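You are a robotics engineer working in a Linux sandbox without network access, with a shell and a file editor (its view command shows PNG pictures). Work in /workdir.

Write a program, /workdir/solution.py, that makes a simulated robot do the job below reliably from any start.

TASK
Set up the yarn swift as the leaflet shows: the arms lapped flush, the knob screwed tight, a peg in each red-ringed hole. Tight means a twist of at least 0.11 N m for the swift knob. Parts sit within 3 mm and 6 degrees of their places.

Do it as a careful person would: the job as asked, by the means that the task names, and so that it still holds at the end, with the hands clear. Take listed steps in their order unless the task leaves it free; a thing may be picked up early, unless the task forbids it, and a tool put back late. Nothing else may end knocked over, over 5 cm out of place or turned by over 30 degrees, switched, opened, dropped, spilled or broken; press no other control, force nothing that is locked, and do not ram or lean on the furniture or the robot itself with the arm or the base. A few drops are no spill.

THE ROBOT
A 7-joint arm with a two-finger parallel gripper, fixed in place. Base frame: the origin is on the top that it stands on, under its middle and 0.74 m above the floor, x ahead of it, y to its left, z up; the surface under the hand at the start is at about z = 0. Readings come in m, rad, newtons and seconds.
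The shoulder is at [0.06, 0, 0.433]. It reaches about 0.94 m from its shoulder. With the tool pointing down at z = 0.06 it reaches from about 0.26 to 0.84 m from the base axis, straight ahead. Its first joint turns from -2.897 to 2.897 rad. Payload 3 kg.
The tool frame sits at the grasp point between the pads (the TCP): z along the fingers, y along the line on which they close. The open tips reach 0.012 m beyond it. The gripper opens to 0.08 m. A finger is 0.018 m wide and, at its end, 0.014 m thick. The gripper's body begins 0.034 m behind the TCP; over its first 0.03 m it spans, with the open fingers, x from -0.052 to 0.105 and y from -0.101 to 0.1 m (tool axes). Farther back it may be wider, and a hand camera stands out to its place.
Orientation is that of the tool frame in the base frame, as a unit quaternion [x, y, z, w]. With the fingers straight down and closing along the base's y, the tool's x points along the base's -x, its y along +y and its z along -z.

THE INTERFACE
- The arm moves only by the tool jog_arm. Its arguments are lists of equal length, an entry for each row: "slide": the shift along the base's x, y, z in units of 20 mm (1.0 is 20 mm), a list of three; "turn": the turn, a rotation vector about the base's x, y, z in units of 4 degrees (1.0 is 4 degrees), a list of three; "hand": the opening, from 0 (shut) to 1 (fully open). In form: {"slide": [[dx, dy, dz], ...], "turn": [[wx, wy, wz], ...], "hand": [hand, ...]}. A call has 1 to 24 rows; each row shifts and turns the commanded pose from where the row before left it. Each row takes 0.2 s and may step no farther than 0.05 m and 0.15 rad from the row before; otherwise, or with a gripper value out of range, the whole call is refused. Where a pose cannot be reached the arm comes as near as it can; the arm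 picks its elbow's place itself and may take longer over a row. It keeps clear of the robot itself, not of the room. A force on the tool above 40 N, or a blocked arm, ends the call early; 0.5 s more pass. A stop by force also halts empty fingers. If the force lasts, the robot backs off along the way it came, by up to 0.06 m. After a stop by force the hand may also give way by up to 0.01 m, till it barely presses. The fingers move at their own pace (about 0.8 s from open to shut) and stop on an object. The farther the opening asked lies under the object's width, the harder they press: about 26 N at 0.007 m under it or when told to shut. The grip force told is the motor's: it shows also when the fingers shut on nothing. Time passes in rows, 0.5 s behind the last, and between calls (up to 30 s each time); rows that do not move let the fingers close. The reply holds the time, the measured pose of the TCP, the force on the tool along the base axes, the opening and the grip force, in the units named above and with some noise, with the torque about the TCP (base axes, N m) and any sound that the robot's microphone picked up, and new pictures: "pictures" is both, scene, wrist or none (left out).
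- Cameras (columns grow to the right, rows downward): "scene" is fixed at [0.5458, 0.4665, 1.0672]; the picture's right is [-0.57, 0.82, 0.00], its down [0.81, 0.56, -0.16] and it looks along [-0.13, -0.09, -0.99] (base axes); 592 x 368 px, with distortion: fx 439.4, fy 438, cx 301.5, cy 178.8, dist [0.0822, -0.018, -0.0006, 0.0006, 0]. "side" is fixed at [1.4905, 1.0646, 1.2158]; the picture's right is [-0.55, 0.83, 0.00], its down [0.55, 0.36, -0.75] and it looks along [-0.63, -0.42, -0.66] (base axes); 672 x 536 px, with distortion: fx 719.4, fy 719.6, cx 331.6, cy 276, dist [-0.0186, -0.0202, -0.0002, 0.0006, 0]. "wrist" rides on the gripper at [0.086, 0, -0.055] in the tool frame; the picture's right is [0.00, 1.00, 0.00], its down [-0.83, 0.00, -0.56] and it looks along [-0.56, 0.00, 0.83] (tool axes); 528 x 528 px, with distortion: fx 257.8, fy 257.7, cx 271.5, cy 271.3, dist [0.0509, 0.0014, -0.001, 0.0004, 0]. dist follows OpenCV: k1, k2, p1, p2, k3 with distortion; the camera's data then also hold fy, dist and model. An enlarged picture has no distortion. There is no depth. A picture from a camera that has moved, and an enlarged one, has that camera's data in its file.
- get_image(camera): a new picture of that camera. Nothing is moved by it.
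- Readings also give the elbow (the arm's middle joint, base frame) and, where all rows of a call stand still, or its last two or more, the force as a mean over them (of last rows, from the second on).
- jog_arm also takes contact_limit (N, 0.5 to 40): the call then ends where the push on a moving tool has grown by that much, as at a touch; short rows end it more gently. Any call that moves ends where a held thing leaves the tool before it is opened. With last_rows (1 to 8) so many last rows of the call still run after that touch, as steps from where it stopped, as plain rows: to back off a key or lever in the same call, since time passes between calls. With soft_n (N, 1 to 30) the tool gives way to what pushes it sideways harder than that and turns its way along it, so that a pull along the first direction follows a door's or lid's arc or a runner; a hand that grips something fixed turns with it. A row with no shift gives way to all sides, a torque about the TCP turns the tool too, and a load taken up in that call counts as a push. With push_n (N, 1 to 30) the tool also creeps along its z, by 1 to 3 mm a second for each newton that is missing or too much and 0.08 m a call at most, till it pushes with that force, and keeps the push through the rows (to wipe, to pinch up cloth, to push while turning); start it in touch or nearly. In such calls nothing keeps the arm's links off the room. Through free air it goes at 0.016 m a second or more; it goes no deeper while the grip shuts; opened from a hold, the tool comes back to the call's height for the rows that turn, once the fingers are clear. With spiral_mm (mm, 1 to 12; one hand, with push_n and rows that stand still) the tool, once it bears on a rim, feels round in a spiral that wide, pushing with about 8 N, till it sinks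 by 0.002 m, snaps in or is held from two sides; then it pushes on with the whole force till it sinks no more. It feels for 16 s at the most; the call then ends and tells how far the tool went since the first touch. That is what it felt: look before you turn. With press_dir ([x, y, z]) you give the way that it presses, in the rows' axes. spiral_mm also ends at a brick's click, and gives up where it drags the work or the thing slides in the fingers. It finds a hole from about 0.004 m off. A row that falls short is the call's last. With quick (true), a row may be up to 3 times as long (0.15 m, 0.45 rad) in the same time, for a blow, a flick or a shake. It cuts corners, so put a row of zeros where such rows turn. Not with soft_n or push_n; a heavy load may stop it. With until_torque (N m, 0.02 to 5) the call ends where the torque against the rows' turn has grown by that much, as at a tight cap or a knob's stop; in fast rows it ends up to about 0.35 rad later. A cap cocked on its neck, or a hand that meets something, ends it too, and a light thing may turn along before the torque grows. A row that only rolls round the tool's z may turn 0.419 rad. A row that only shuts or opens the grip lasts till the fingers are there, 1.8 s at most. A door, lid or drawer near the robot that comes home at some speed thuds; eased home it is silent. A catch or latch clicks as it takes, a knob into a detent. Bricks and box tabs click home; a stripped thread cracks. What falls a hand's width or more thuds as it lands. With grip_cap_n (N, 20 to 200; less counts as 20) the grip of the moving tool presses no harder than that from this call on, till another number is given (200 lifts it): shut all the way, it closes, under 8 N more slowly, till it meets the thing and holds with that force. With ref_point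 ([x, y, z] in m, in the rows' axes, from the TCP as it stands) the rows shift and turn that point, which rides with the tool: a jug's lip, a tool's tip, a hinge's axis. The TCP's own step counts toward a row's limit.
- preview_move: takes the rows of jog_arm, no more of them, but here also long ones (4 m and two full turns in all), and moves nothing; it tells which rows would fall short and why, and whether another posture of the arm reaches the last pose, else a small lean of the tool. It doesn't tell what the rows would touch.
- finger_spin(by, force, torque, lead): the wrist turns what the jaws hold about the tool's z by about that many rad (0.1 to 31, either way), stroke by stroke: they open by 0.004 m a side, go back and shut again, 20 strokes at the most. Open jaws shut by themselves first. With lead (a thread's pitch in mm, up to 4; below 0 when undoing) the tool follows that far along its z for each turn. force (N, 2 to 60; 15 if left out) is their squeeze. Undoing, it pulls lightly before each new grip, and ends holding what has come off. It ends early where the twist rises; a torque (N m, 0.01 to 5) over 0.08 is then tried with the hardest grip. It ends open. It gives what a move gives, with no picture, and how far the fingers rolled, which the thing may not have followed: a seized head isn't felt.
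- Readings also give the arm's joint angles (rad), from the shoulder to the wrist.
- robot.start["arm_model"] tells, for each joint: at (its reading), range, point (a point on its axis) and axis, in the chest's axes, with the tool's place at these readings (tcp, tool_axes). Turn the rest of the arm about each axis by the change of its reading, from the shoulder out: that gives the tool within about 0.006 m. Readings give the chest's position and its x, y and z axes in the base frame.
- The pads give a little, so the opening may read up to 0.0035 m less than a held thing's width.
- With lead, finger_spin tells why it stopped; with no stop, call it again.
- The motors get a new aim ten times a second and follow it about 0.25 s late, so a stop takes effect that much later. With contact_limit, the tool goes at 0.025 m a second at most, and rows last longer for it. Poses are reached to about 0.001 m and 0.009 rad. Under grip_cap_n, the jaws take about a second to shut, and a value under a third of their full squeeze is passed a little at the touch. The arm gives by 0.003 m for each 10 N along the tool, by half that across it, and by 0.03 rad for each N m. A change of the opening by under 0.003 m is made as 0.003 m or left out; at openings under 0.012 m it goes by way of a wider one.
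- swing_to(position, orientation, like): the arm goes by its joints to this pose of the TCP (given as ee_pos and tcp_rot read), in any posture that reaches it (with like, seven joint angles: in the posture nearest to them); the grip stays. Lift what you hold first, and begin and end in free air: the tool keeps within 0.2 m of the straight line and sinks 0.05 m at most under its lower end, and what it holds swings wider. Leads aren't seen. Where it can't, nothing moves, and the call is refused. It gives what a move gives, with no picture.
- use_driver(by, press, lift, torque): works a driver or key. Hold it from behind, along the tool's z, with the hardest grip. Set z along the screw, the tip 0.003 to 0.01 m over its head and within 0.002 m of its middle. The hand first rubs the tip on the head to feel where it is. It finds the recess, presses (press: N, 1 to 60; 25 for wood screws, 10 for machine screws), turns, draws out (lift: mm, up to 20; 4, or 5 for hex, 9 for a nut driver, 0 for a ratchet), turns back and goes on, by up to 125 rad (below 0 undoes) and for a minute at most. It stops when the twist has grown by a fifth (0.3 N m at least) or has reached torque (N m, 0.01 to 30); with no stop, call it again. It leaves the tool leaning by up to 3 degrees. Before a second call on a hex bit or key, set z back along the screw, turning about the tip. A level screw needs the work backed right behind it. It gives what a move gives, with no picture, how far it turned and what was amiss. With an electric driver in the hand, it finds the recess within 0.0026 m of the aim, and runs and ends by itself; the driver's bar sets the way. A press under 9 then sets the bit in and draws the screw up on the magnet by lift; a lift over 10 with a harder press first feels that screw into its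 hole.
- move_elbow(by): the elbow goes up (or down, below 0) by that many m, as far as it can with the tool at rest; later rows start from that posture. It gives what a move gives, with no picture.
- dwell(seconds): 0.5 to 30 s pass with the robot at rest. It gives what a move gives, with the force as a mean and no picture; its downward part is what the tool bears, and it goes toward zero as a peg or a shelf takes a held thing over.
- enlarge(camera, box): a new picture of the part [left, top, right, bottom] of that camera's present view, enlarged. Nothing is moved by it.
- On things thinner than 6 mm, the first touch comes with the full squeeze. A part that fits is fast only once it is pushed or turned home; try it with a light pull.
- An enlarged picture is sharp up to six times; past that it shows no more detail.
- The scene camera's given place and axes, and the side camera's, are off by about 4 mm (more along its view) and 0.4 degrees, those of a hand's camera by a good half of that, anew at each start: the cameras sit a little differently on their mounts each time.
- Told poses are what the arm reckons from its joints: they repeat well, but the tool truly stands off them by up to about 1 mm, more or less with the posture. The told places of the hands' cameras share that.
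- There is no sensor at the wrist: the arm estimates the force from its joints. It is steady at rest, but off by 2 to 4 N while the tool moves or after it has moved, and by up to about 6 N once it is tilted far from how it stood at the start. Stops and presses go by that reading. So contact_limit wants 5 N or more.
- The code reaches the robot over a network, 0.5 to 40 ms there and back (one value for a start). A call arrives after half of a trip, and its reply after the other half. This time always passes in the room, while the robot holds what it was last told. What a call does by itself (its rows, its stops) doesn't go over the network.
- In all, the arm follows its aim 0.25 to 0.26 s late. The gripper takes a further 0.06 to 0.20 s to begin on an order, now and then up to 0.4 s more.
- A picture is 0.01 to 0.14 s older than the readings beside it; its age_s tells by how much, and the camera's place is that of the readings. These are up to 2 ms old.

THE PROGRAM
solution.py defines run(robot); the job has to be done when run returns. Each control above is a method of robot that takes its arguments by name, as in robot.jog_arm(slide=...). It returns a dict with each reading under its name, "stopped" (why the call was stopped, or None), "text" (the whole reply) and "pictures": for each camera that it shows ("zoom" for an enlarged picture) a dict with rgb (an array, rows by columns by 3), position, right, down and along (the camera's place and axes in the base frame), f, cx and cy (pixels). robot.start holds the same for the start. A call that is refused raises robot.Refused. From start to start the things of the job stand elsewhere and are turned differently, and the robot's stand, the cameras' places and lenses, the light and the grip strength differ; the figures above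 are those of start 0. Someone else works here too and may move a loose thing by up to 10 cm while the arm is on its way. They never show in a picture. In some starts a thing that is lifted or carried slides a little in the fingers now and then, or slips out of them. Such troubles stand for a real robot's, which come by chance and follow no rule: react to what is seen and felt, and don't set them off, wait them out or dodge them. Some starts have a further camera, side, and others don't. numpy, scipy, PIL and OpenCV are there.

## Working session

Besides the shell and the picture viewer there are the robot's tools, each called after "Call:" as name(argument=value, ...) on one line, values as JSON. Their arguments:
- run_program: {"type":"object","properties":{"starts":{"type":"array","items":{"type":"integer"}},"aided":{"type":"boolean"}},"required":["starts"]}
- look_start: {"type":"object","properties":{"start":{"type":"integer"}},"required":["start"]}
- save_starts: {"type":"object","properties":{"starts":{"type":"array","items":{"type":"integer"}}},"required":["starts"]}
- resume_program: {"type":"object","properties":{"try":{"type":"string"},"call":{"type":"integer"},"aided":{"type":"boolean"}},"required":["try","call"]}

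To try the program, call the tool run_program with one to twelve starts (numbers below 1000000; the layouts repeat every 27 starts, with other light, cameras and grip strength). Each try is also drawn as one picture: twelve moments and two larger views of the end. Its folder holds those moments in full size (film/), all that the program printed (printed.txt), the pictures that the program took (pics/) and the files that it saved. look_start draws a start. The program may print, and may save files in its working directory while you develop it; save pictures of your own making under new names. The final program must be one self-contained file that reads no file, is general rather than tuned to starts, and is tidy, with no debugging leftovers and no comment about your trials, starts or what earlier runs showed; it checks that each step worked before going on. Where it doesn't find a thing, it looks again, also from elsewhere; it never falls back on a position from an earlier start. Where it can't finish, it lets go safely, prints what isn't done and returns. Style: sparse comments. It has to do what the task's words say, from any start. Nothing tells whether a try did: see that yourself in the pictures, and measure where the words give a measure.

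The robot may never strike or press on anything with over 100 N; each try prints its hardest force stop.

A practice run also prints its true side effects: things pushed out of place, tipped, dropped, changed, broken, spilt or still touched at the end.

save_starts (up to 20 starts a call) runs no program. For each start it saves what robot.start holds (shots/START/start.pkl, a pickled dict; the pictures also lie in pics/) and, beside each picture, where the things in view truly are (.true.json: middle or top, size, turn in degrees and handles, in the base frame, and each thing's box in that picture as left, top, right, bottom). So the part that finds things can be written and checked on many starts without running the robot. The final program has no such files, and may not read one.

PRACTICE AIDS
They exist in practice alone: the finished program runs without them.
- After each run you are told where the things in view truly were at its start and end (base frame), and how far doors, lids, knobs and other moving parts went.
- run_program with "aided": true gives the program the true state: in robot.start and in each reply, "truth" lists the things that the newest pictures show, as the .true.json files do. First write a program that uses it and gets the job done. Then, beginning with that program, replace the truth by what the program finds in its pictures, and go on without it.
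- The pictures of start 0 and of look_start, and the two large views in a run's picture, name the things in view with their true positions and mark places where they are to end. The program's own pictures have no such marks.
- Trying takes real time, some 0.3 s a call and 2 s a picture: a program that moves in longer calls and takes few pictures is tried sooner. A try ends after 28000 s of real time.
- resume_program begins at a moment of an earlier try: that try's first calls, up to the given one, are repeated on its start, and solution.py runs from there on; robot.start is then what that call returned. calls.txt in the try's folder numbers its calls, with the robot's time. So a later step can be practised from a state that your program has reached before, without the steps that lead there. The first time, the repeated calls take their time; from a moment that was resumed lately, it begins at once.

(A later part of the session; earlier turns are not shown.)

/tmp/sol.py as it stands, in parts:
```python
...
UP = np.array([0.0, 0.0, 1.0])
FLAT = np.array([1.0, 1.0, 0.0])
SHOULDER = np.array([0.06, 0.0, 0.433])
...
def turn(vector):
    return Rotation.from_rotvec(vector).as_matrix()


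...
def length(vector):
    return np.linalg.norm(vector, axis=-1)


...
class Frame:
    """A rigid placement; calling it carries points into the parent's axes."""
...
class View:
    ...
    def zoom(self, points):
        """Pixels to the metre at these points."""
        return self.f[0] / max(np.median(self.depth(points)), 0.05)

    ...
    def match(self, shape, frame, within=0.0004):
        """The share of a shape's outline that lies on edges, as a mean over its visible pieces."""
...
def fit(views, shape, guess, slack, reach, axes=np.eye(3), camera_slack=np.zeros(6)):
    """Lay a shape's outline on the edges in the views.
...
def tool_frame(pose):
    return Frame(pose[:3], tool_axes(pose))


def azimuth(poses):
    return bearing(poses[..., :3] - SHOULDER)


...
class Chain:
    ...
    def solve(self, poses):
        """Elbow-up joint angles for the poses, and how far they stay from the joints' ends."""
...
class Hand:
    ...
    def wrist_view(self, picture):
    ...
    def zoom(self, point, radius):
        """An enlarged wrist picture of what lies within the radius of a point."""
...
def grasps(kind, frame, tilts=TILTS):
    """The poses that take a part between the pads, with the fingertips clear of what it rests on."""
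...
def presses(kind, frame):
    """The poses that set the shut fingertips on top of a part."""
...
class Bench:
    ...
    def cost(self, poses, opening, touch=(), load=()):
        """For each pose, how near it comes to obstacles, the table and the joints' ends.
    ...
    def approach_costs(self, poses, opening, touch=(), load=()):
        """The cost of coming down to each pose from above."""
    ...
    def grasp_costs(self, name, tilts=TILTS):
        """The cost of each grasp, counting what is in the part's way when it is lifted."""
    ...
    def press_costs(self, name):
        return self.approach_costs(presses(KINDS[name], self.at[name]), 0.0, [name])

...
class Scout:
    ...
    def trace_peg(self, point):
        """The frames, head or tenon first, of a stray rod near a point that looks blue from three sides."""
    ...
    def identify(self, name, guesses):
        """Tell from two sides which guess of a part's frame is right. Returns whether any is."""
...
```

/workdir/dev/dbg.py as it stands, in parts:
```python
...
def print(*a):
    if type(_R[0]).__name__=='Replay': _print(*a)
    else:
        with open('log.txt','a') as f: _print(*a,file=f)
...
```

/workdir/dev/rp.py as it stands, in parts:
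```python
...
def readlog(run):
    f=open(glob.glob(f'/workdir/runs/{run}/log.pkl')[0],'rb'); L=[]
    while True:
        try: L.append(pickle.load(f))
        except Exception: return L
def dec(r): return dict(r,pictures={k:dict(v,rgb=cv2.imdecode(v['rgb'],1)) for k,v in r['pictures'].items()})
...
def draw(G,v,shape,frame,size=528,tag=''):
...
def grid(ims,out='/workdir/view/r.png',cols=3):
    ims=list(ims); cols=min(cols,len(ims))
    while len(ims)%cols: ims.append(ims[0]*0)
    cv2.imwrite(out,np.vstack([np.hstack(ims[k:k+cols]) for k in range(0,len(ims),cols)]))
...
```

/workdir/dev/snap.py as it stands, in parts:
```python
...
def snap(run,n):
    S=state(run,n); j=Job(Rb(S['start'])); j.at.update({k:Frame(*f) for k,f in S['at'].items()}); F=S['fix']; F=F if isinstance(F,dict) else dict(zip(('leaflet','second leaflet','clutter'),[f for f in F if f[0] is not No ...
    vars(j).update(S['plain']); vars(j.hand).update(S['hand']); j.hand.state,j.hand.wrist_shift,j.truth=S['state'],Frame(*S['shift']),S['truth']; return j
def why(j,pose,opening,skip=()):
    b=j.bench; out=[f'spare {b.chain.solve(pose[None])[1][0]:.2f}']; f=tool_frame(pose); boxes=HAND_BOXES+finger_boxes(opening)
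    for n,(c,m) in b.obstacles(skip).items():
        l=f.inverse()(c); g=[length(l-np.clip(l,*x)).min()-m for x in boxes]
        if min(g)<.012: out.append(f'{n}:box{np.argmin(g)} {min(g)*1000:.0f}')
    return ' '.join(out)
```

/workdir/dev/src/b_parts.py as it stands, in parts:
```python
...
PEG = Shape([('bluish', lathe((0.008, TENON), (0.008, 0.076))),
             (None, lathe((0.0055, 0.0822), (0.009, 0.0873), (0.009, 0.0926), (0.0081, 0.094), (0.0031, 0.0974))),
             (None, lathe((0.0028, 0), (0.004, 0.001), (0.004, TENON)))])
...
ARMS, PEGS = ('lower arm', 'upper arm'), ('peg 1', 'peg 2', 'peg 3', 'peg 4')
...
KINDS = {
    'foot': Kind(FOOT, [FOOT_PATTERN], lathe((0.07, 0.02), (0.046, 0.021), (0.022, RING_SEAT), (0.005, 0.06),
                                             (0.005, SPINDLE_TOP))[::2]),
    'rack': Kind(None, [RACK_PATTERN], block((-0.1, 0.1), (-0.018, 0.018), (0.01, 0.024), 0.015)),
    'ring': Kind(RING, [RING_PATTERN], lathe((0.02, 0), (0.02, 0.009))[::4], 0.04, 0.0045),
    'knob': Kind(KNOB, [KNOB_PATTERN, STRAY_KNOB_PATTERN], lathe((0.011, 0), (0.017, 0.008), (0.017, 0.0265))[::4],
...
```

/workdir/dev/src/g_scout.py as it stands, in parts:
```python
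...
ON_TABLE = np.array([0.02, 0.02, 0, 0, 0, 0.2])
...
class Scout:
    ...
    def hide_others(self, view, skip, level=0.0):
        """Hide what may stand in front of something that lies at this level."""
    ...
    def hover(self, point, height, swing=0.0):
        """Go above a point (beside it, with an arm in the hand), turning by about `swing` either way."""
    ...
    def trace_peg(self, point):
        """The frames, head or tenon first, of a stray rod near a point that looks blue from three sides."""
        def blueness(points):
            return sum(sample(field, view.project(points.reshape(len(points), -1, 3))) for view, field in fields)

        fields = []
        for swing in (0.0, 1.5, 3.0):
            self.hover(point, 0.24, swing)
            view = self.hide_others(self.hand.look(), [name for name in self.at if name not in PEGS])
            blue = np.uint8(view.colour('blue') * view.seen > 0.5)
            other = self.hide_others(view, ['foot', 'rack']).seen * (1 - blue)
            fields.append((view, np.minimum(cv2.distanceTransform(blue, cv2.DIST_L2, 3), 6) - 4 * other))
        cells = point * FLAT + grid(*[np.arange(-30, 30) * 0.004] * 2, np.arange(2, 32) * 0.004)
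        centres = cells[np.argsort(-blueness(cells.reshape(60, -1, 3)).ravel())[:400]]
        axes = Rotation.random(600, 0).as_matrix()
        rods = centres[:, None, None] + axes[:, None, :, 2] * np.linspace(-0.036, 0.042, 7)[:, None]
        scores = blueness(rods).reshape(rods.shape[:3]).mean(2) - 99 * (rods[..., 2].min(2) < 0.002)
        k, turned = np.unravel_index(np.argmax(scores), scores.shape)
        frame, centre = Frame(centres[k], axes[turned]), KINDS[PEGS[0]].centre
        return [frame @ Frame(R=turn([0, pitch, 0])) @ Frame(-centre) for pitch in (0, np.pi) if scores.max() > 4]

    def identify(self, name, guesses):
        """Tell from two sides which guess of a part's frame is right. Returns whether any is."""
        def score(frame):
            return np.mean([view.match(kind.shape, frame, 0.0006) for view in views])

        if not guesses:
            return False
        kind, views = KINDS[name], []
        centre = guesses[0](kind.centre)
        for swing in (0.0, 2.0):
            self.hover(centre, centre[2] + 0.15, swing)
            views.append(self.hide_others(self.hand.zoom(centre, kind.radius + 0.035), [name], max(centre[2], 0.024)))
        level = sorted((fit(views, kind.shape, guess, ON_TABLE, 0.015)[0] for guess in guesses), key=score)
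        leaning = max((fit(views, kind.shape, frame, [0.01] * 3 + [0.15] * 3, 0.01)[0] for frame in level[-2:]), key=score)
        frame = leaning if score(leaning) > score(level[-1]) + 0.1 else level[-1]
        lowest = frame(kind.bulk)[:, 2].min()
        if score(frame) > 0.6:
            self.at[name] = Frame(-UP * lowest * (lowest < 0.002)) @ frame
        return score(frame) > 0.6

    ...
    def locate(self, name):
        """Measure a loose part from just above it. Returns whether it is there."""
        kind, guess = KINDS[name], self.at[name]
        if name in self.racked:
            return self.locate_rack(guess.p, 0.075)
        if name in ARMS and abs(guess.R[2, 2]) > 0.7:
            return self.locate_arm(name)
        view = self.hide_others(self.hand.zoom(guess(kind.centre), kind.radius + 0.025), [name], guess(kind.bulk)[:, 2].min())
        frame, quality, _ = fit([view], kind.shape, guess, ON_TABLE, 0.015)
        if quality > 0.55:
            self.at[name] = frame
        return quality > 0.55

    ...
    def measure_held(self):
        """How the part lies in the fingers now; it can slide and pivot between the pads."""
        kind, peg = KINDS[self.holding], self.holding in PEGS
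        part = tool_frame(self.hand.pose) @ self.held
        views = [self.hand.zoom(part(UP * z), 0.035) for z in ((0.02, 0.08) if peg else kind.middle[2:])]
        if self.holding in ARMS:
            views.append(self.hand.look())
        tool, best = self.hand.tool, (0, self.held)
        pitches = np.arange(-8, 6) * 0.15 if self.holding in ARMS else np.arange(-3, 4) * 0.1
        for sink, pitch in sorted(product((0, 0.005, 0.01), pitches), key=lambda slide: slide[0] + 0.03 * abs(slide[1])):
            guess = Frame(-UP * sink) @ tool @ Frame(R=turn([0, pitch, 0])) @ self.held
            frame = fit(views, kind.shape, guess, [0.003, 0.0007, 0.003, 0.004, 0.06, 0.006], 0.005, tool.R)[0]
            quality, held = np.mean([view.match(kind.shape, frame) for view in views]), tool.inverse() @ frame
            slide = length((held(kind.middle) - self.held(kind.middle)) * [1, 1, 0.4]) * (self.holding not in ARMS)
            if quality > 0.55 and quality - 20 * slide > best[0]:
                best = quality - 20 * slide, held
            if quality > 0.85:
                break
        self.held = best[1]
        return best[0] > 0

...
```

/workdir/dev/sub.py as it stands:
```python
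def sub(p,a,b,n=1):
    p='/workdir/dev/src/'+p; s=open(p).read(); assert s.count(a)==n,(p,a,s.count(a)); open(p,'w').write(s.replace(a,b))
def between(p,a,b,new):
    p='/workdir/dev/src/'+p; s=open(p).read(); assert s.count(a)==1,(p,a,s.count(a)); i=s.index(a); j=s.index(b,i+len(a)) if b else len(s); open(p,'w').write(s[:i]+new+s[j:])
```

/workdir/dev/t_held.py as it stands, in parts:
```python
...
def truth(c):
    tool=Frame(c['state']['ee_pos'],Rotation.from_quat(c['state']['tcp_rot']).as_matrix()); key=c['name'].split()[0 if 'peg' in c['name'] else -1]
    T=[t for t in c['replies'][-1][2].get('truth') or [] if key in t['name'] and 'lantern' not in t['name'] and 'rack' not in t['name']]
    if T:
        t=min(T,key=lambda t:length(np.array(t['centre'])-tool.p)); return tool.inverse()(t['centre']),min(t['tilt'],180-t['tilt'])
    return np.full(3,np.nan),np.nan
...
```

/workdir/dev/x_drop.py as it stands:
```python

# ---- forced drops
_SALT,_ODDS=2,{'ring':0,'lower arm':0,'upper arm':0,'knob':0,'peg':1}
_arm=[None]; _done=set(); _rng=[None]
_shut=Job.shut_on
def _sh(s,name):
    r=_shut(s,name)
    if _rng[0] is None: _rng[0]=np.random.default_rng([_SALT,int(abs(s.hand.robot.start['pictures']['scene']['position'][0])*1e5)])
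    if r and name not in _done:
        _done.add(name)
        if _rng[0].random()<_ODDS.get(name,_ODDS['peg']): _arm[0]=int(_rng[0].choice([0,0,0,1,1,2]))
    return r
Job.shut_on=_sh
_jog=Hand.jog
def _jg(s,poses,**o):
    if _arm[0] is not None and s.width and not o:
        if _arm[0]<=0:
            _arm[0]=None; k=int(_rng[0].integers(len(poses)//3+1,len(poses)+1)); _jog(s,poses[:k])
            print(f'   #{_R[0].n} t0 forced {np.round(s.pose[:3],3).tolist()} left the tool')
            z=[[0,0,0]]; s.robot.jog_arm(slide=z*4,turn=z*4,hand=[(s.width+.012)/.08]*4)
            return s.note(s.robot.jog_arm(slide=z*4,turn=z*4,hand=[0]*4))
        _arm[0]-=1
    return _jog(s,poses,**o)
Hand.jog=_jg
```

```bash
cd /workdir/dev; cat snap.py sub.py mkres.py rp.py; sed -n '/> pick\[.knob/,$p' ../runs/035_start20/log.txt | cut -c1-200 | head -30
```

```text
"""snap(run, n): Job of the current code, with the state that the run's own code had after call n (at next call)"""
import rp,pickle,os,io,contextlib,numpy as np,build
G=build.load(); globals().update(G)
np.set_printoptions(precision=3,suppress=True,linewidth=190)
def state(run,n):
    p=f'/tmp/snap_{run}_{n}.pkl'; q=f'/workdir/runs/{run}/states.pkl'
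    if os.path.exists(q):
        f=open(q,'rb')
        while f.peek(1):
            m,_,S=pickle.load(f)
            if m==n: return dict(S,start=rp.dec(rp.readlog(run)[0][2]))
    if not os.path.exists(p):
        O=rp.load(run); R=rp.Replay(run,O,n); jobs=[]; init=O['Job'].__init__
        def new(s,r): init(s,r); jobs.append(s)
        O['Job'].__init__=new; O['print']=lambda *a:0
        with contextlib.redirect_stdout(io.StringIO()):
            try: O['run'](R)
            except rp.End: pass
        j=jobs[0]; fr=lambda f:f and (f.p,f.R)
        pickle.dump(dict(start=R.start,at={k:fr(f) for k,f in j.at.items()},fix=j.bench.fixtures,held=fr(j.held),plain={k:getattr(j,k) for k in ('holding','built','angle','racked','room','arms_told_apart','hole')},
          hand={k:getattr(j.hand,k) for k in ('scene_shift','tone','asked','width')},state={k:v for k,v in j.hand.state.items() if k!='pictures'},shift=fr(j.hand.wrist_shift),truth=R.truth),open(p,'wb'))
    return pickle.load(open(p,'rb'))
class Rb:
    def __init__(s,start): s.start=start
def snap(run,n):
    S=state(run,n); j=Job(Rb(S['start'])); j.at.update({k:Frame(*f) for k,f in S['at'].items()}); F=S['fix']; F=F if isinstance(F,dict) else dict(zip(('leaflet','second leaflet','clutter'),[f for f in F if f[0] is not None and not np.allclose(f[0][0],STAND[0]) and not np.allclose(f[0][0],BASE[0])])); j.bench.fixtures.update(F); j.held=S['held'] and Frame(*S['held'])
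    vars(j).update(S['plain']); vars(j.hand).update(S['hand']); j.hand.state,j.hand.wrist_shift,j.truth=S['state'],Frame(*S['shift']),S['truth']; return j
def why(j,pose,opening,skip=()):
    b=j.bench; out=[f'spare {b.chain.solve(pose[None])[1][0]:.2f}']; f=tool_frame(pose); boxes=HAND_BOXES+finger_boxes(opening)
    for n,(c,m) in b.obstacles(skip).items():
        l=f.inverse()(c); g=[length(l-np.clip(l,*x)).min()-m for x in boxes]
        if min(g)<.012: out.append(f'{n}:box{np.argmin(g)} {min(g)*1000:.0f}')
    return ' '.join(out)
def sub(p,a,b,n=1):
    p='/workdir/dev/src/'+p; s=open(p).read(); assert s.count(a)==n,(p,a,s.count(a)); open(p,'w').write(s.replace(a,b))
def between(p,a,b,new):
    p='/workdir/dev/src/'+p; s=open(p).read(); assert s.count(a)==1,(p,a,s.count(a)); i=s.index(a); j=s.index(b,i+len(a)) if b else len(s); open(p,'w').write(s[:i]+new+s[j:])
"""mkres.py RUN N CODE : debug solution that resumes RUN after call N with the job's state, and runs CODE (j = job)"""
import sys,pickle,base64,zlib,build,snap,numpy as np
run,n,code=sys.argv[1],int(sys.argv[2]),sys.argv[3]
j=snap.snap(run,n); S=dict(snap.state(run,n)); S['fix']=j.bench.fixtures; st=dict(S['start']); st['pictures']={'wrist':dict(st['pictures']['wrist'],rgb=[0]*len(st['pictures']['wrist']['rgb']))}; S['start']=st
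blob=base64.b64encode(zlib.compress(pickle.dumps(S))).decode()
open('/workdir/solution.py','w').write(build.src+open('dbg.py').read()+f'''
def _run(robot):
    import base64,zlib
    S=_pk.loads(zlib.decompress(base64.b64decode("{blob}"))); now=robot.start; robot.start=S['start']; robot.n={n}; robot.truth=S['truth']
    j=Job(robot); j.at.update({{k:Frame(*f) for k,f in S['at'].items()}}); j.bench.fixtures.update(S['fix']); j.held=S['held'] and Frame(*S['held'])
    vars(j).update(S['plain']); vars(j.hand).update(S['hand']); j.hand.state,j.hand.wrist_shift=S['state'],Frame(*S['shift']); h=j.hand
    exec({code!r},dict(globals(),j=j,h=h,robot=robot))
''')
"""replay: rp.py RUN [call numbers to draw...] ; draws last fit made after each given call"""
import sys,pickle,glob,os,numpy as np,cv2,importlib
sys.path.insert(0,'/workdir/dev')
def readlog(run):
    f=open(glob.glob(f'/workdir/runs/{run}/log.pkl')[0],'rb'); L=[]
    while True:
        try: L.append(pickle.load(f))
        except Exception: return L
def dec(r): return dict(r,pictures={k:dict(v,rgb=cv2.imdecode(v['rgb'],1)) for k,v in r['pictures'].items()})
class End(BaseException): pass
class Replay:
    class Refused(Exception): pass
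    def __init__(s,run,G,stop=None): s.L=readlog(run); s.start=dec(s.L[0][2]); s.n=0; s.t=0; s.truth={}; s.G=G; s.stop=stop
    def __getattr__(s,name):
        def call(**kw):
            s.n+=1
            if s.n>=len(s.L) or (s.stop and s.n>s.stop) or s.L[s.n][0]!=name: print('replay ends at',s.n,name); raise End()
            r=dec(s.L[s.n][2]); s.G['_note'](s,name,kw,r); return r
        return call
def load(run=None):
    import build
    src=open(glob.glob(f'/workdir/runs/{run}/solution.py')[0]).read() if run else build.src+open('/workdir/dev/dbg.py').read()
    open('/tmp/sol_rp.py','w').write(src); G={}; exec(compile(src,'/tmp/sol_rp.py','exec'),G); return G
def draw(G,v,shape,frame,size=528,tag=''):
    sc=size/v.rgb.shape[0]
    im=cv2.resize(np.uint8(255*(v.rgb[:,:,::-1]/255)**.7*(0.7+0.3*v.seen[...,None])),None,fx=sc,fy=sc,interpolation=cv2.INTER_CUBIC)
    for c,P,n in v.outline(shape,frame):
        u=v.project(frame(P)); q,ok=v.edges(frame(P),n,c,.001)
        for a,b,o in zip(u,q,ok):
            good=o and np.linalg.norm(a-b)<max(1,.0003*v.zoom(frame(P)))
            cv2.circle(im,tuple(((a+.5)*sc*16-8).astype(int)),16,(0,255,0) if good else (0,0,255),-1,cv2.LINE_AA,4)
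    cv2.putText(im,tag,(4,16),0,.5,(0,255,255),1); return im[:,:size] if im.shape[1]>=size else np.pad(im,((0,0),(0,size-im.shape[1]),(0,0)))
def grid(ims,out='/workdir/view/r.png',cols=3):
    ims=list(ims); cols=min(cols,len(ims))
    while len(ims)%cols: ims.append(ims[0]*0)
    cv2.imwrite(out,np.vstack([np.hstack(ims[k:k+cols]) for k in range(0,len(ims),cols)]))
if __name__=='__main__':
    run=sys.argv[1]; own=os.environ.get('OWN'); want=[int(a) for a in sys.argv[2:]]; G=load(run if own else None); R=Replay(run,G,max(want) if want else None); got={}
    def hook(views,shape,guess,r):
        if R.n in want and (R.n not in got or r[1]>=got[R.n][0]): got[R.n]=(r[1],[draw(G,v,shape,r[0],int(os.environ.get('S',440)),f'#{R.n} q{r[1]:.2f}') for v in views])
    G['HOOK']=hook
    try: G['run'](R)
    except End: pass
    if got: grid([i for k in sorted(got) for i in got[k][1]],cols=4)
 > pick['knob'] #165 t222.8
  plan knob 6.2 [0.4699 0.6876 0.0202 3.8397 0.2   ] cpu 1.5
  locate['knob'] #173 -> True [472.  689.9   0. ] y4.2 t[0. 0.] truth [0.473, 0.69, 0.014] y-160.0 t0 q[0.98] pose [0.4697 0.6879 0.1101 3.8394 0.1991] q3 -0.016
   #174 MOVED swift knob [0.473, 0.69, 0.014] [0.475, 0.777, 0.014]
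  locate['knob'] #176 -> False [472.  689.9   0. ] y4.2 t[0. 0.] truth [0.475, 0.777, 0.014] y-160.0 t0 q[0.0] pose [0.4713 0.6894 0.0503 3.8394 0.1991] q3 -0.005
  > find['knob'] #177 t241.0
   identify['knob'] #191 -> True [474.  776.7   0. ] y130.3 t[0. 0.] up [0. 0. 1.] truth [0.475, 0.777, 0.014] y-160.0 t0 q0.78
  plan knob 1006.7 [0.4745 0.7768 0.0203 0.3491 0.1   ] cpu 0.1
  > inspect['knob'] #191 t260.0
   locate['knob'] #194 -> True [474.  776.8   0. ] y132.0 t[0. 0.] truth [0.475, 0.777, 0.014] y-160.0 t0 q[0.99] pose [0.4351 0.7039 0.1702 1.5736 0.    ] q3 0.009
  > spin_cross[] #194 t266.7
   plan knob 1006.7 [0.4745 0.777  0.0203 0.3491 0.1   ] cpu 0.1
  plan knob 1006.7 [0.4745 0.777  0.0203 0.3491 0.1   ] cpu 0.1
  > drag['knob'] #194 t266.7
n bring
    self.pick(name)
    ~~~~~~~~~^^^^^^
  File "solution.py", line 1817, in new
    return old(s,*a)
  File "solution.py", line 1756, in new
    try: r=old(self,*a,**k)
           ~~~^^^^^^^^^^^^^
  File "solution.py", line 1347, in pick
    self.drag(name)
    ~~~~~~~~~^^^^^^
  File "solution.py", line 1817, in new
    return old(s,*a)
  File "solution.py", line 1756, in new
    try: r=old(self,*a,**k)
           ~~~^^^^^^^^^^^^^
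```

View /workdir/runs/035_start20/film.png

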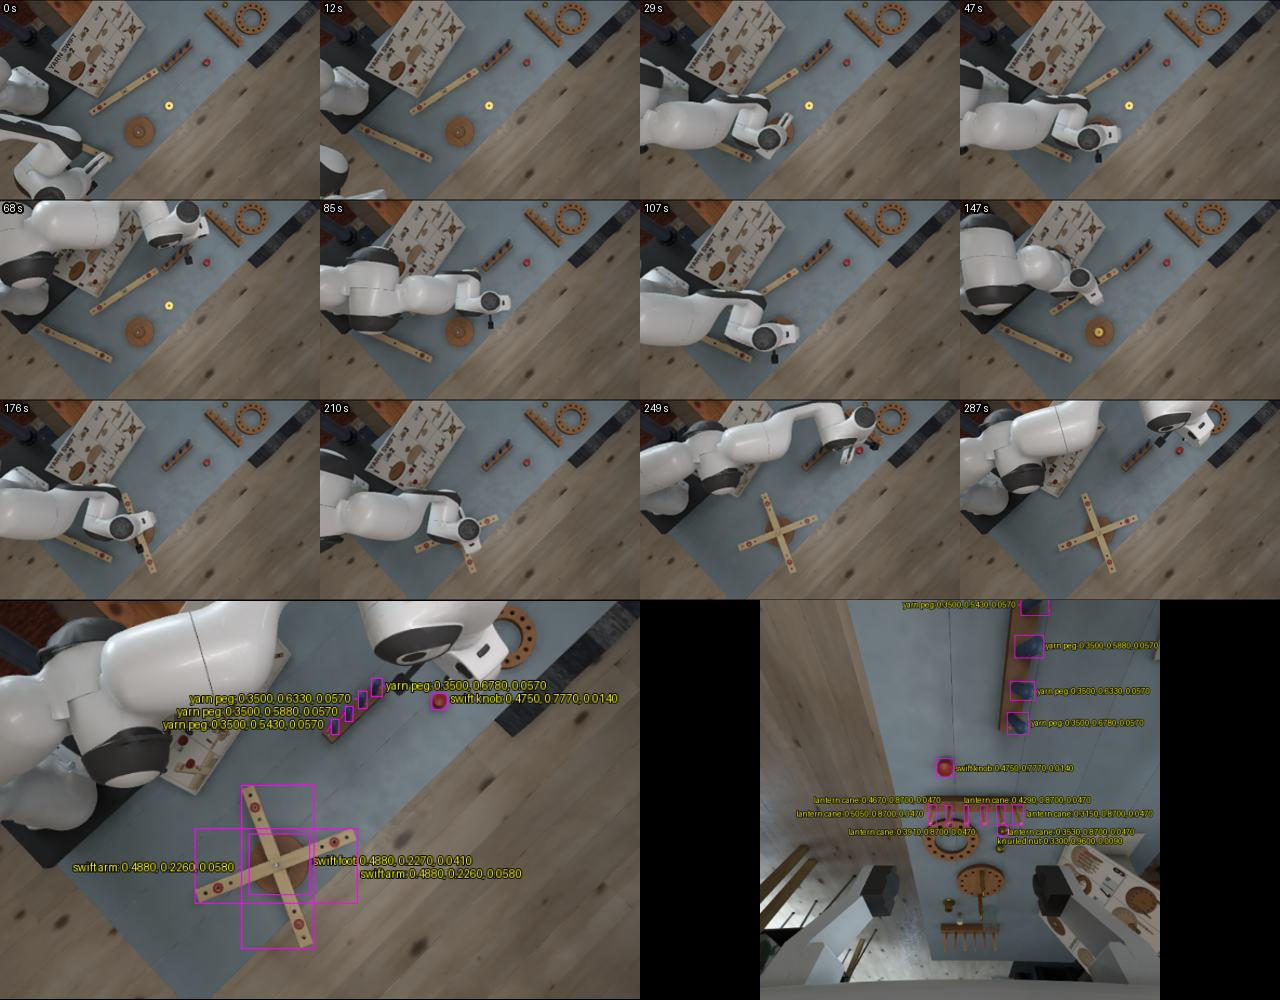

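```bash
cd /workdir/dev; cat > q.py <<'E'
from snap import *
j=snap('035_start20',194); b=j.bench; kind=KINDS['knob']; f=j.at['knob']
print({k:(np.round(c.min(0),2),np.round(c.max(0),2),m) for k,(c,m) in b.fixtures.items()}, azimuth(f.p), length((f.p-SHOULDER)*FLAT))
P=grasps(kind,f); C=b.grasp_costs('knob'); sp=b.chain.solve(P)[1]
c0=b.cost(P,kind.opening,['knob']); ca=b.approach_costs(P,kind.opening,['knob'])
for k in np.flatnonzero(sp>0.0): print(np.round(P[k],3),round(sp[k],2),round(c0[k]),round(ca[k]),round(C[k]),why(j,P[k],kind.opening,['knob']))
P=presses(kind,f); sp=b.chain.solve(P)[1]; ca=b.press_costs('knob')
print('press')
for k in np.flatnonzero(sp>0.0): print(np.round(P[k],3),round(sp[k],2),round(ca[k]),why(j,P[k],0,['knob']))
E
python3 q.py
```

```text
{'stand': (array([-0.19, -0.13,  0.07]), array([0.15, 0.21, 0.7 ]), 0.005), 'base': (array([-0.03, -0.09,  0.13]), array([0.15, 0.09, 0.22]), 0.0), 'leaflet': (array([-0.05,  0.15,  0.  ]), array([0.24, 0.6 , 0.26]), 0.012), 'clutter': (array([0.3 , 0.85, 0.02]), array([0.52, 0.95, 0.1 ]), 0.008)} 1.081150276928566 0.880255885726566
press
```

```bash
cd /workdir/dev; sed -n '/#617 t0 forced/,$p' ../runs/035_start21/log.txt | grep -v measure_ | cut -c1-190 | head -70; grep -A3 "identify.*#361" ../runs/035_start0/log.txt | cut -c1-200; grep -B3 -A3 "identify.*#504" ../runs/035_start23/log.txt | cut -c1-200; grep -B3 -A3 "#556 -> False" ../runs/035_start23/log.txt | cut -c1-200
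```

```text
   #617 t0 forced [0.269, 0.164, 0.133] left the tool
Trying again: a part slipped out of the fingers
> track_down['peg 4'] #622 t1062.4
 > find['peg 4'] #622 t1062.4
  identify['peg 4'] #653 -> False none q0.47
  identify['peg 4'] #687 -> False none q0.51
  identify['peg 4'] #718 -> False none q0.56
  identify['peg 4'] #748 -> False none q0.52
  identify['peg 4'] #789 -> False none q0.48
  identify['peg 4'] #819 -> False none q0.5
  > spin_cross[] #819 t1322.8
   > find_swift[] #828 t1343.1
  identify['peg 4'] #872 -> True [262.6 157.2  37.8] y154.4 t[-38.7 -38.2] up [-0.6752 -0.6663 -0.3166] truth [0.23, 0.125, 0.023] y139.0 t107 q0.7
> find_swift[] #872 t1400.2
> mount['peg 4'] #880 t1410.0
 > pick['peg 4'] #880 t1410.0
  plan peg 4 1004.1 [0.2194 0.1146 0.0228 0.7788 0.    ] cpu 0.0
  > inspect['peg 4'] #880 t1410.0
   locate['peg 4'] #887 -> True [276.3 171.7  37.8] y153.7 t[-39.1 -37.7] truth [0.23, 0.125, 0.023] y139.0 t107 q[0.61] pose [0.3237 0.1933 0.1696 1.0455 0.001 ] q3 0.108
  > spin_cross[] #887 t1419.6
   plan peg 4 450.2 [0.234  0.131  0.0224 0.7668 0.4   ] cpu 0.1
  plan peg 4 450.2 [0.234  0.131  0.0224 0.7668 0.4   ] cpu 0.1
  locate['peg 4'] #893 -> False [276.3 171.7  37.8] y153.7 t[-39.1 -37.7] truth [0.23, 0.125, 0.023] y139.0 t107 q[0.31] pose [0.2406 0.1363 0.1124 0.7717 0.3993] q3 0.009
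  > find['peg 4'] #894 t1429.8
   identify['peg 4'] #925 -> False none q0.53
   identify['peg 4'] #957 -> False none q0.49
   identify['peg 4'] #988 -> False none q0.53
   identify['peg 4'] #1029 -> False none q0.54
   identify['peg 4'] #1059 -> False none q0.52
   > spin_cross[] #1059 t1651.0
    > find_swift[] #1069 t1671.8
   identify['peg 4'] #1117 -> False none q0.5
   identify['peg 4'] #1148 -> False none q0.48
   identify['peg 4'] #1209 -> False none q0.53
   identify['peg 4'] #1242 -> False none q0.58
   identify['peg 4'] #1284 -> False none q0.58
   identify['peg 4'] #1315 -> False none q0.47
   identify['peg 4'] #1355 -> True [263.8 158.   36.4] y149.0 t[-39.3 -38. ] up [-0.6852 -0.663  -0.3015] truth [0.23, 0.125, 0.023] y139.0 t107 q0.87
  plan peg 4 1004.3 [0.2199 0.1156 0.0224 3.9106 0.    ] cpu 0.0
  > inspect['peg 4'] #1355 t2042.3
   locate['peg 4'] #1358 -> True [262.8 157.   36.4] y148.7 t[-39.5 -37.8] truth [0.23, 0.125, 0.023] y139.0 t107 q[0.82] pose [ 0.3224  0.1935  0.1702  2.6158 -0.0028] q3 0.12
  > spin_cross[] #1358 t2045.9
   plan peg 4 1004.3 [0.2187 0.1149 0.0224 3.9045 0.    ] cpu 0.0
  plan peg 4 1004.3 [0.2187 0.1149 0.0224 3.9045 0.    ] cpu 0.0
  > drag['peg 4'] #1358 t2045.9
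   #1367 t2066.7 jog_arm [0.2271, 0.1257, 0.043] F [-0.1, -1.0, 1.0] op 0.0 stopped in row 7: the force on the tool changed by as much as was asked; the commanded pos []  
   > inspect['peg 4'] #1370 t2075.7
    locate['peg 4'] #1375 -> False [263.4  47.2  36.4] y148.7 t[-39.5 -37.8] truth [0.238, 0.111, 0.02] y172.0 t103 q[0.13] pose [ 0.385   0.0295  0.1703 -0.5258 -0.0014] q3 0.002
    > find['peg 4'] #1375 t2080.8
     identify['peg 4'] #1408 -> False none q0.41
     identify['peg 4'] #1448 -> False none q0.46
     identify['peg 4'] #1480 -> True [273.8 142.3  30.3] y129.4 t[-42.4 -36.2] up [-0.7394 -0.6311 -0.2345] truth [0.238, 0.111, 0.02] y172.0 t103 q0.84
  plan peg 4 427.4 [ 0.2273  0.1026  0.0205  3.8481 -0.2   ] cpu 0.1
  > inspect['peg 4'] #1480 t2215.8
   locate['peg 4'] #1483 -> True [273.6 142.1  30.3] y129.2 t[-42.5 -36. ] truth [0.238, 0.111, 0.02] y172.0 t103 q[0.85] pose [ 0.3367  0.1729  0.1698  2.0944 -0.001 ] q3 0.141
  > spin_cross[] #1483 t2219.6
   plan peg 4 428.0 [ 0.2269  0.1026  0.0205  3.8442 -0.2   ] cpu 0.1
  plan peg 4 428.0 [ 0.2269  0.1026  0.0205  3.8442 -0.2   ] cpu 0.1
  locate['peg 4'] #1490 -> True [273.2 142.   30.3] y129.6 t[-42.2 -36.3] truth [0.238, 0.111, 0.02] y172.0 t103 q[0.76] pose [ 0.2879  0.1405  0.1108  3.8425 -0.1988] q3 -0.023
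  plan peg 4 435.7 [ 0.2272  0.1025  0.0204  3.8519 -0.3   ] cpu 0.1
  > inspect['peg 4'] #1491 t2231.1
   locate['peg 4'] #1494 -> True [273.4 141.8  30.3] y129.6 t[-42.3 -36.3] truth [0.238, 0.111, 0.02] y172.0 t103 q[0.79] pose [ 0.3367  0.173   0.1699  3.6655 -0.0014] q3 0.065
  > spin_cross[] #1494 t2235.0
   plan peg 4 435.3 [ 0.2274  0.1023  0.0204  3.8509 -0.3   ] cpu 0.1
  plan peg 4 435.3 [ 0.2274  0.1023  0.0204  3.8509 -0.3   ] cpu 0.1
  locate['peg 4'] #1499 -> True [273.4 142.   30.3] y129.7 t[-42.2 -36.4] truth [0.238, 0.111, 0.02] y172.0 t103 q[0.85] pose [ 0.2715  0.1295  0.1104  3.8504 -0.2999] q3 -0.019
  locate['peg 4'] #1502 -> True [273.8 142.4  30.3] y129.7 t[-42.2 -36.4] truth [0.238, 0.111, 0.02] y172.0 t103 q[0.89] pose [ 0.2328  0.1054  0.0659  3.85   -0.3011] q3 -0.115
 > insert[] #1507 t2256.8
 > put_down[] #1507 t2256.8
   #1515 t2273.1 jog_arm [0.5636, -0.221, 0.0159] F [0.5, 0.0, 0.1] op 0.0147 stopped in row 24: the force on the tool changed by as much as was asked; the commanded po []  
  identify['peg 3'] #361 -> False none q0.48
  identify['peg 3'] #395 -> True [165.6 307.6  24. ] y-14.5 t[0.  0.6] up [0.0003 0.0102 0.9999] truth [0.166, 0.309, 0.072] y-180.0 t0 q0.87
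> find_swift[] #395 t729.4
 measure_foot[] #401 -> True [271.3 418.9   0. ] y2.4 t[0. 0.] truth [0.271, 0.42, 0.041] y-177.0 t0 q[0.97]
Trying again: a part slipped out of the fingers
> track_down['peg 2'] #471 t806.0
 > find['peg 2'] #471 t806.0
  identify['peg 2'] #504 -> False none q0.4
  identify['peg 2'] #541 -> True [370.5 593.4   8.3] y145.8 t[32.3 47.3] up [0.5639 0.8258 0.0092] truth [0.398, 0.633, 0.009] y145.0 t89 q0.88
> find_swift[] #541 t887.4
 measure_foot[] #548 -> True [233.1 455.6   0. ] y0.3 t[0. 0.] truth [0.234, 0.456, 0.041] y89.0 t0 q[0.97]
> mount['peg 2', 'peg 3'] #549 t895.6
 > pick['peg 3'] #549 t895.6
  plan peg 3 4.7 [0.2991 0.6821 0.0782 1.3963 0.    ] cpu 4.6
  locate['peg 3'] #556 -> False [298.9 681.9   8.9] y126.0 t[0.2 0.1] truth [0.3, 0.682, 0.057] y90.0 t0 q[0.0] pose [0.2993 0.6825 0.1682 1.3938 0.0005] q3 0.012
  > find['peg 3'] #557 t913.3
   identify['peg 3'] #587 -> True [299.1 682.1   8.8] y125.8 t[0.1 0.1] up [0.0022 0.0026 1.    ] truth [0.3, 0.682, 0.057] y90.0 t0 q0.82
  plan peg 3 4.7 [0.2993 0.6822 0.0781 2.4435 0.    ] cpu 4.2
```

```bash
cd /workdir/dev; cat > lr.py <<'E'
"""lenient replay: j=job(run,n); pictures come from the log in order, moves are skipped"""
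from snap import *
import rp
def job(run,n):
    j=snap(run,n); L=rp.readlog(run); h=j.hand; j.pos=n; j.shown=[]
    def nxt(kind):
        while True:
            j.pos+=1; name,kw,r=L[j.pos]
            if 'ee_pos' in r: h.state=r
            for t in r.get('truth') or []: j.truth[t['name']]=[u for u in r['truth'] if u['name']==t['name']]
            if name==kind and kw['camera']=='wrist':
                v=h.wrist_view(list(rp.dec(r)['pictures'].values())[0]); j.shown.append(v); return v
    h.look=lambda:nxt('get_image'); h.zoom=lambda p,r:nxt('enlarge'); j.hover=lambda *a:None; j.travel=lambda *a:None
    return j
E
cat > q.py <<'E'
from lr import *
ims=[]
for run,n,name in (('035_start21',622,'peg 4'),('035_start0',332,'peg 3'),('035_start23',471,'peg 2')):
    j=job(run,n); p=(tool_frame(j.hand.pose)@j.held)(KINDS[name].centre); j.at.pop(name,None); j.holding=None
    g=j.trace_peg(p*FLAT); print(run,[ (f(KINDS[name].centre),f.R[:,2]) for f in g[:1]],[(t['centre'],t['tilt']) for t in j.truth['yarn peg']])
    print(j.identify(name,g))
    ims+=[rp.draw(G,v,PEG,g[0],330) for v in j.shown]
rp.grid(ims,cols=5)
E
python3 q.py
```

```text
035_start21 [(array([0.222, 0.118, 0.02 ]), array([0.61 , 0.629, 0.482]))] [([0.329, -0.082, 0.1], 0), ([0.607, -0.046, 0.1], 0), ([0.486, -0.203, 0.1], 0), ([0.23, 0.125, 0.023], 107)]
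False
035_start0 [(array([0.167, 0.31 , 0.088]), array([-0.055,  0.005, -0.998]))] [([0.136, 0.383, 0.1], 0), ([0.166, 0.309, 0.072], 0), ([0.117, 0.3, 0.057], 0), ([0.072, 0.3, 0.057], 0)]
False
035_start23 [(array([0.403, 0.641, 0.008]), array([-0.603, -0.792,  0.1  ]))] [([0.346, 0.539, 0.1], 0), ([0.398, 0.633, 0.009], 89), ([0.3, 0.682, 0.057], 0), ([0.122, 0.372, 0.1], 0)]
False
```

View /workdir/view/r.png

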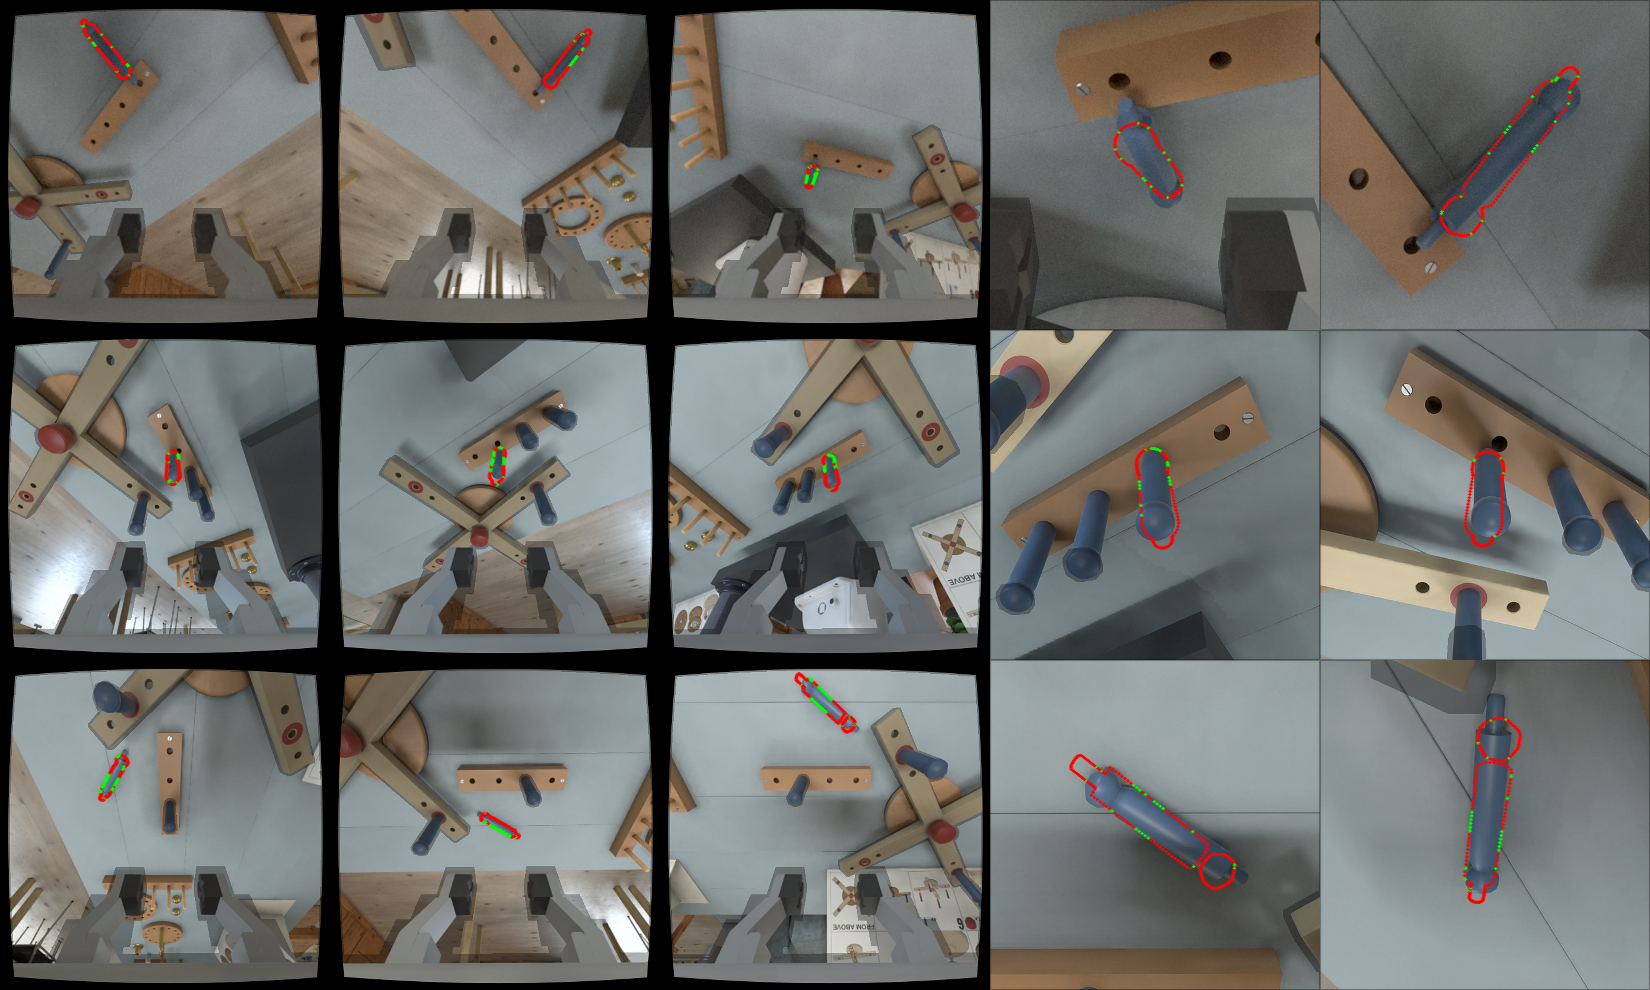

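```bash
cd /workdir/dev; cat > p.py <<'E'
from sub import *
sub('g_scout.py',"""        return [frame @ Frame(R=turn([0, pitch, 0])) @ Frame(-centre) for pitch in (0, np.pi) if scores.max() > 4]
""","""        return [frame @ Frame(UP * along, turn([0, pitch, 0])) @ Frame(-centre)
                for along, pitch in product((0, 0.007, -0.007, 0.014, -0.014, 0.021, -0.021), (0, np.pi)) if scores.max() > 4]

    def close_up(self, name, frame):
        centre = frame(KINDS[name].centre)
        return self.hide_others(self.hand.zoom(centre, KINDS[name].radius + 0.03), [name], max(centre[2], 0.024))
""")
between('g_scout.py',"        kind, views = KINDS[name], []\n","        lowest = frame(kind.bulk)","""        kind, views = KINDS[name], []
        centre = guesses[0](kind.centre)
        for swing in (0.0, 2.0):
            self.hover(centre, centre[2] + 0.15, swing)
            views.append(self.close_up(name, guesses[0]))
        levels = [fit(views, kind.shape, guess, ON_TABLE, 0.015)[0] for guess in guesses]
        leaning = max((fit(views, kind.shape, frame, [0.01] * 3 + [0.15] * 3, 0.006)[0]
                       for frame in (guesses if name in PEGS else levels)), key=score)
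        level = max(levels, key=score)
        frame = leaning if name in PEGS or score(leaning) > score(level) + 0.1 else level
""")
sub('g_scout.py',"""        view = self.hide_others(self.hand.zoom(guess(kind.centre), kind.radius + 0.025), [name], guess(kind.bulk)[:, 2].min())
        frame, quality, _ = fit([view], kind.shape, guess, ON_TABLE, 0.015)
""","""        view = self.close_up(name, guess)
        frame, quality, _ = max((fit([view], kind.shape, guess, ON_TABLE, reach) for reach in (0.004, 0.015)), key=lambda result: result[1])
""")
sub('g_scout.py',"""        for sink, pitch in sorted(product((0, 0.005, 0.01), pitches), key""","""        sinks = np.arange(7 if peg else 3) * 0.005
        for sink, pitch in sorted(product(sinks, pitches), key""")
E
python3 p.py; cat > q.py <<'E'
from lr import *
import re,glob,time
for d in sorted(glob.glob('/workdir/runs/035_*')):
  run=d.split('/')[-1]; T=open(d+'/log.txt').read()
  for name,n in re.findall(r"> track_down\['(peg \d)'\] #(\d+)",T):
    n=int(n); j=job(run,n); p=(tool_frame(j.hand.pose)@j.held)(KINDS[name].centre); j.at.pop(name,None); j.holding=None
    t=time.time(); g=j.trace_peg(p*FLAT)
    if not g: print(run,n,'no guess'); continue
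    ok=j.identify(name,g); f=j.at.get(name,g[0]); c=f(KINDS[name].centre); tr=min(j.truth['yarn peg'],key=lambda t:length(c-t['centre']))
    print(run,n,ok,np.round((c-tr['centre'])*1000),round(np.degrees(np.arccos(f.R[2,2]))),tr['tilt'],tr['centre'][2],round(np.mean([v.match(PEG,f,.0006) for v in j.shown[-2:]]),2),round(time.time()-t,1))
E
python3 q.py
```

```text
035_start0 244 True [-0. -1.  0.] 0 0 0.057 0.81 3.0
035_start0 332 True [-0. -1.  0.] 0 0 0.072 0.98 2.9
035_start0 457 True [-0.  0.  0.] 90 90 0.032 0.95 3.4
035_start0 514 True [ 0. -1. -0.] 89 89 0.009 0.79 3.0
035_start11 229 True [0. 0. 1.] 0 0 0.057 0.91 3.0
035_start13 240 True [ 3. -2.  4.] 110 103 0.02 0.75 3.6
035_start13 295 True [-0. -1.  1.] 0 0 0.057 0.88 3.3
035_start16 249 True [1. 1. 0.] 0 0 0.057 0.83 3.4
035_start2 273 True [-1. -1.  1.] 1 0 0.057 0.78 3.6
035_start21 231 True [1. 1. 1.] 0 0 0.057 0.75 3.4
035_start21 436 True [0. 0. 1.] 0 0 0.048 0.87 3.3
035_start21 525 True [1. 0. 1.] 0 0 0.048 0.73 3.3
035_start21 622 True [ 1. -0.  1.] 111 107 0.023 0.52 3.6
035_start23 226 True [-2. -0.  0.] 0 0 0.057 0.92 3.2
035_start23 282 True [-1. -0.  0.] 0 0 0.057 0.77 3.4
035_start23 378 True [-1.  0.  0.] 0 0 0.057 0.87 3.5
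035_start23 471 True [-1.  0.  0.] 89 89 0.009 0.92 3.9
035_start23 698 True [-1. -0.  0.] 89 89 0.009 0.89 4.1
035_start30 218 True [-1.  1.  0.] 0 0 0.057 0.78 3.6
035_start4 249 True [ 0. -0.  0.] 0 0 0.057 0.82 3.4
035_start8 282 True [ 0. -0.  1.] 0 0 0.048 0.87 3.6
035_start8 372 True [-0.  0.  1.] 0 0 0.048 0.8 3.5
035_start8 572 True [-0.  0.  1.] 1 0 0.048 0.8 3.5
035_start9 290 True [-0.  0.  1.] 0 0 0.048 0.88 3.2
035_start9 474 True [ 0. -1.  0.] 0 0 0.072 0.91 3.2
```

```bash
cd /workdir/dev; cat > p.py <<'E'
from sub import *
between('g_scout.py',"        leaning = max((fit(views, kind.shape, frame, [0.01]","        lowest = frame(kind.bulk)","""        level = max(levels, key=score)
        leaning = max((fit(views, kind.shape, frame, [0.01] * 3 + [0.15] * 3, 0.006)[0] for frame in guesses + levels), key=score)
        frame = leaning if score(leaning) > score(level) + 0.1 * (name not in PEGS) else level
""")
E
python3 p.py
sed -i "s/^_SALT,_ODDS=.*/_SALT,_ODDS=3,{'ring':.3,'lower arm':.3,'upper arm':.3,'knob':1,'peg':.3}/; s/choice(\[0,0,0,1,1,2\])/choice([0,1,1,2,2,3])/" x_drop.py; python3 build.py dbg.py x_drop.py
```

```text
1725 lines
```

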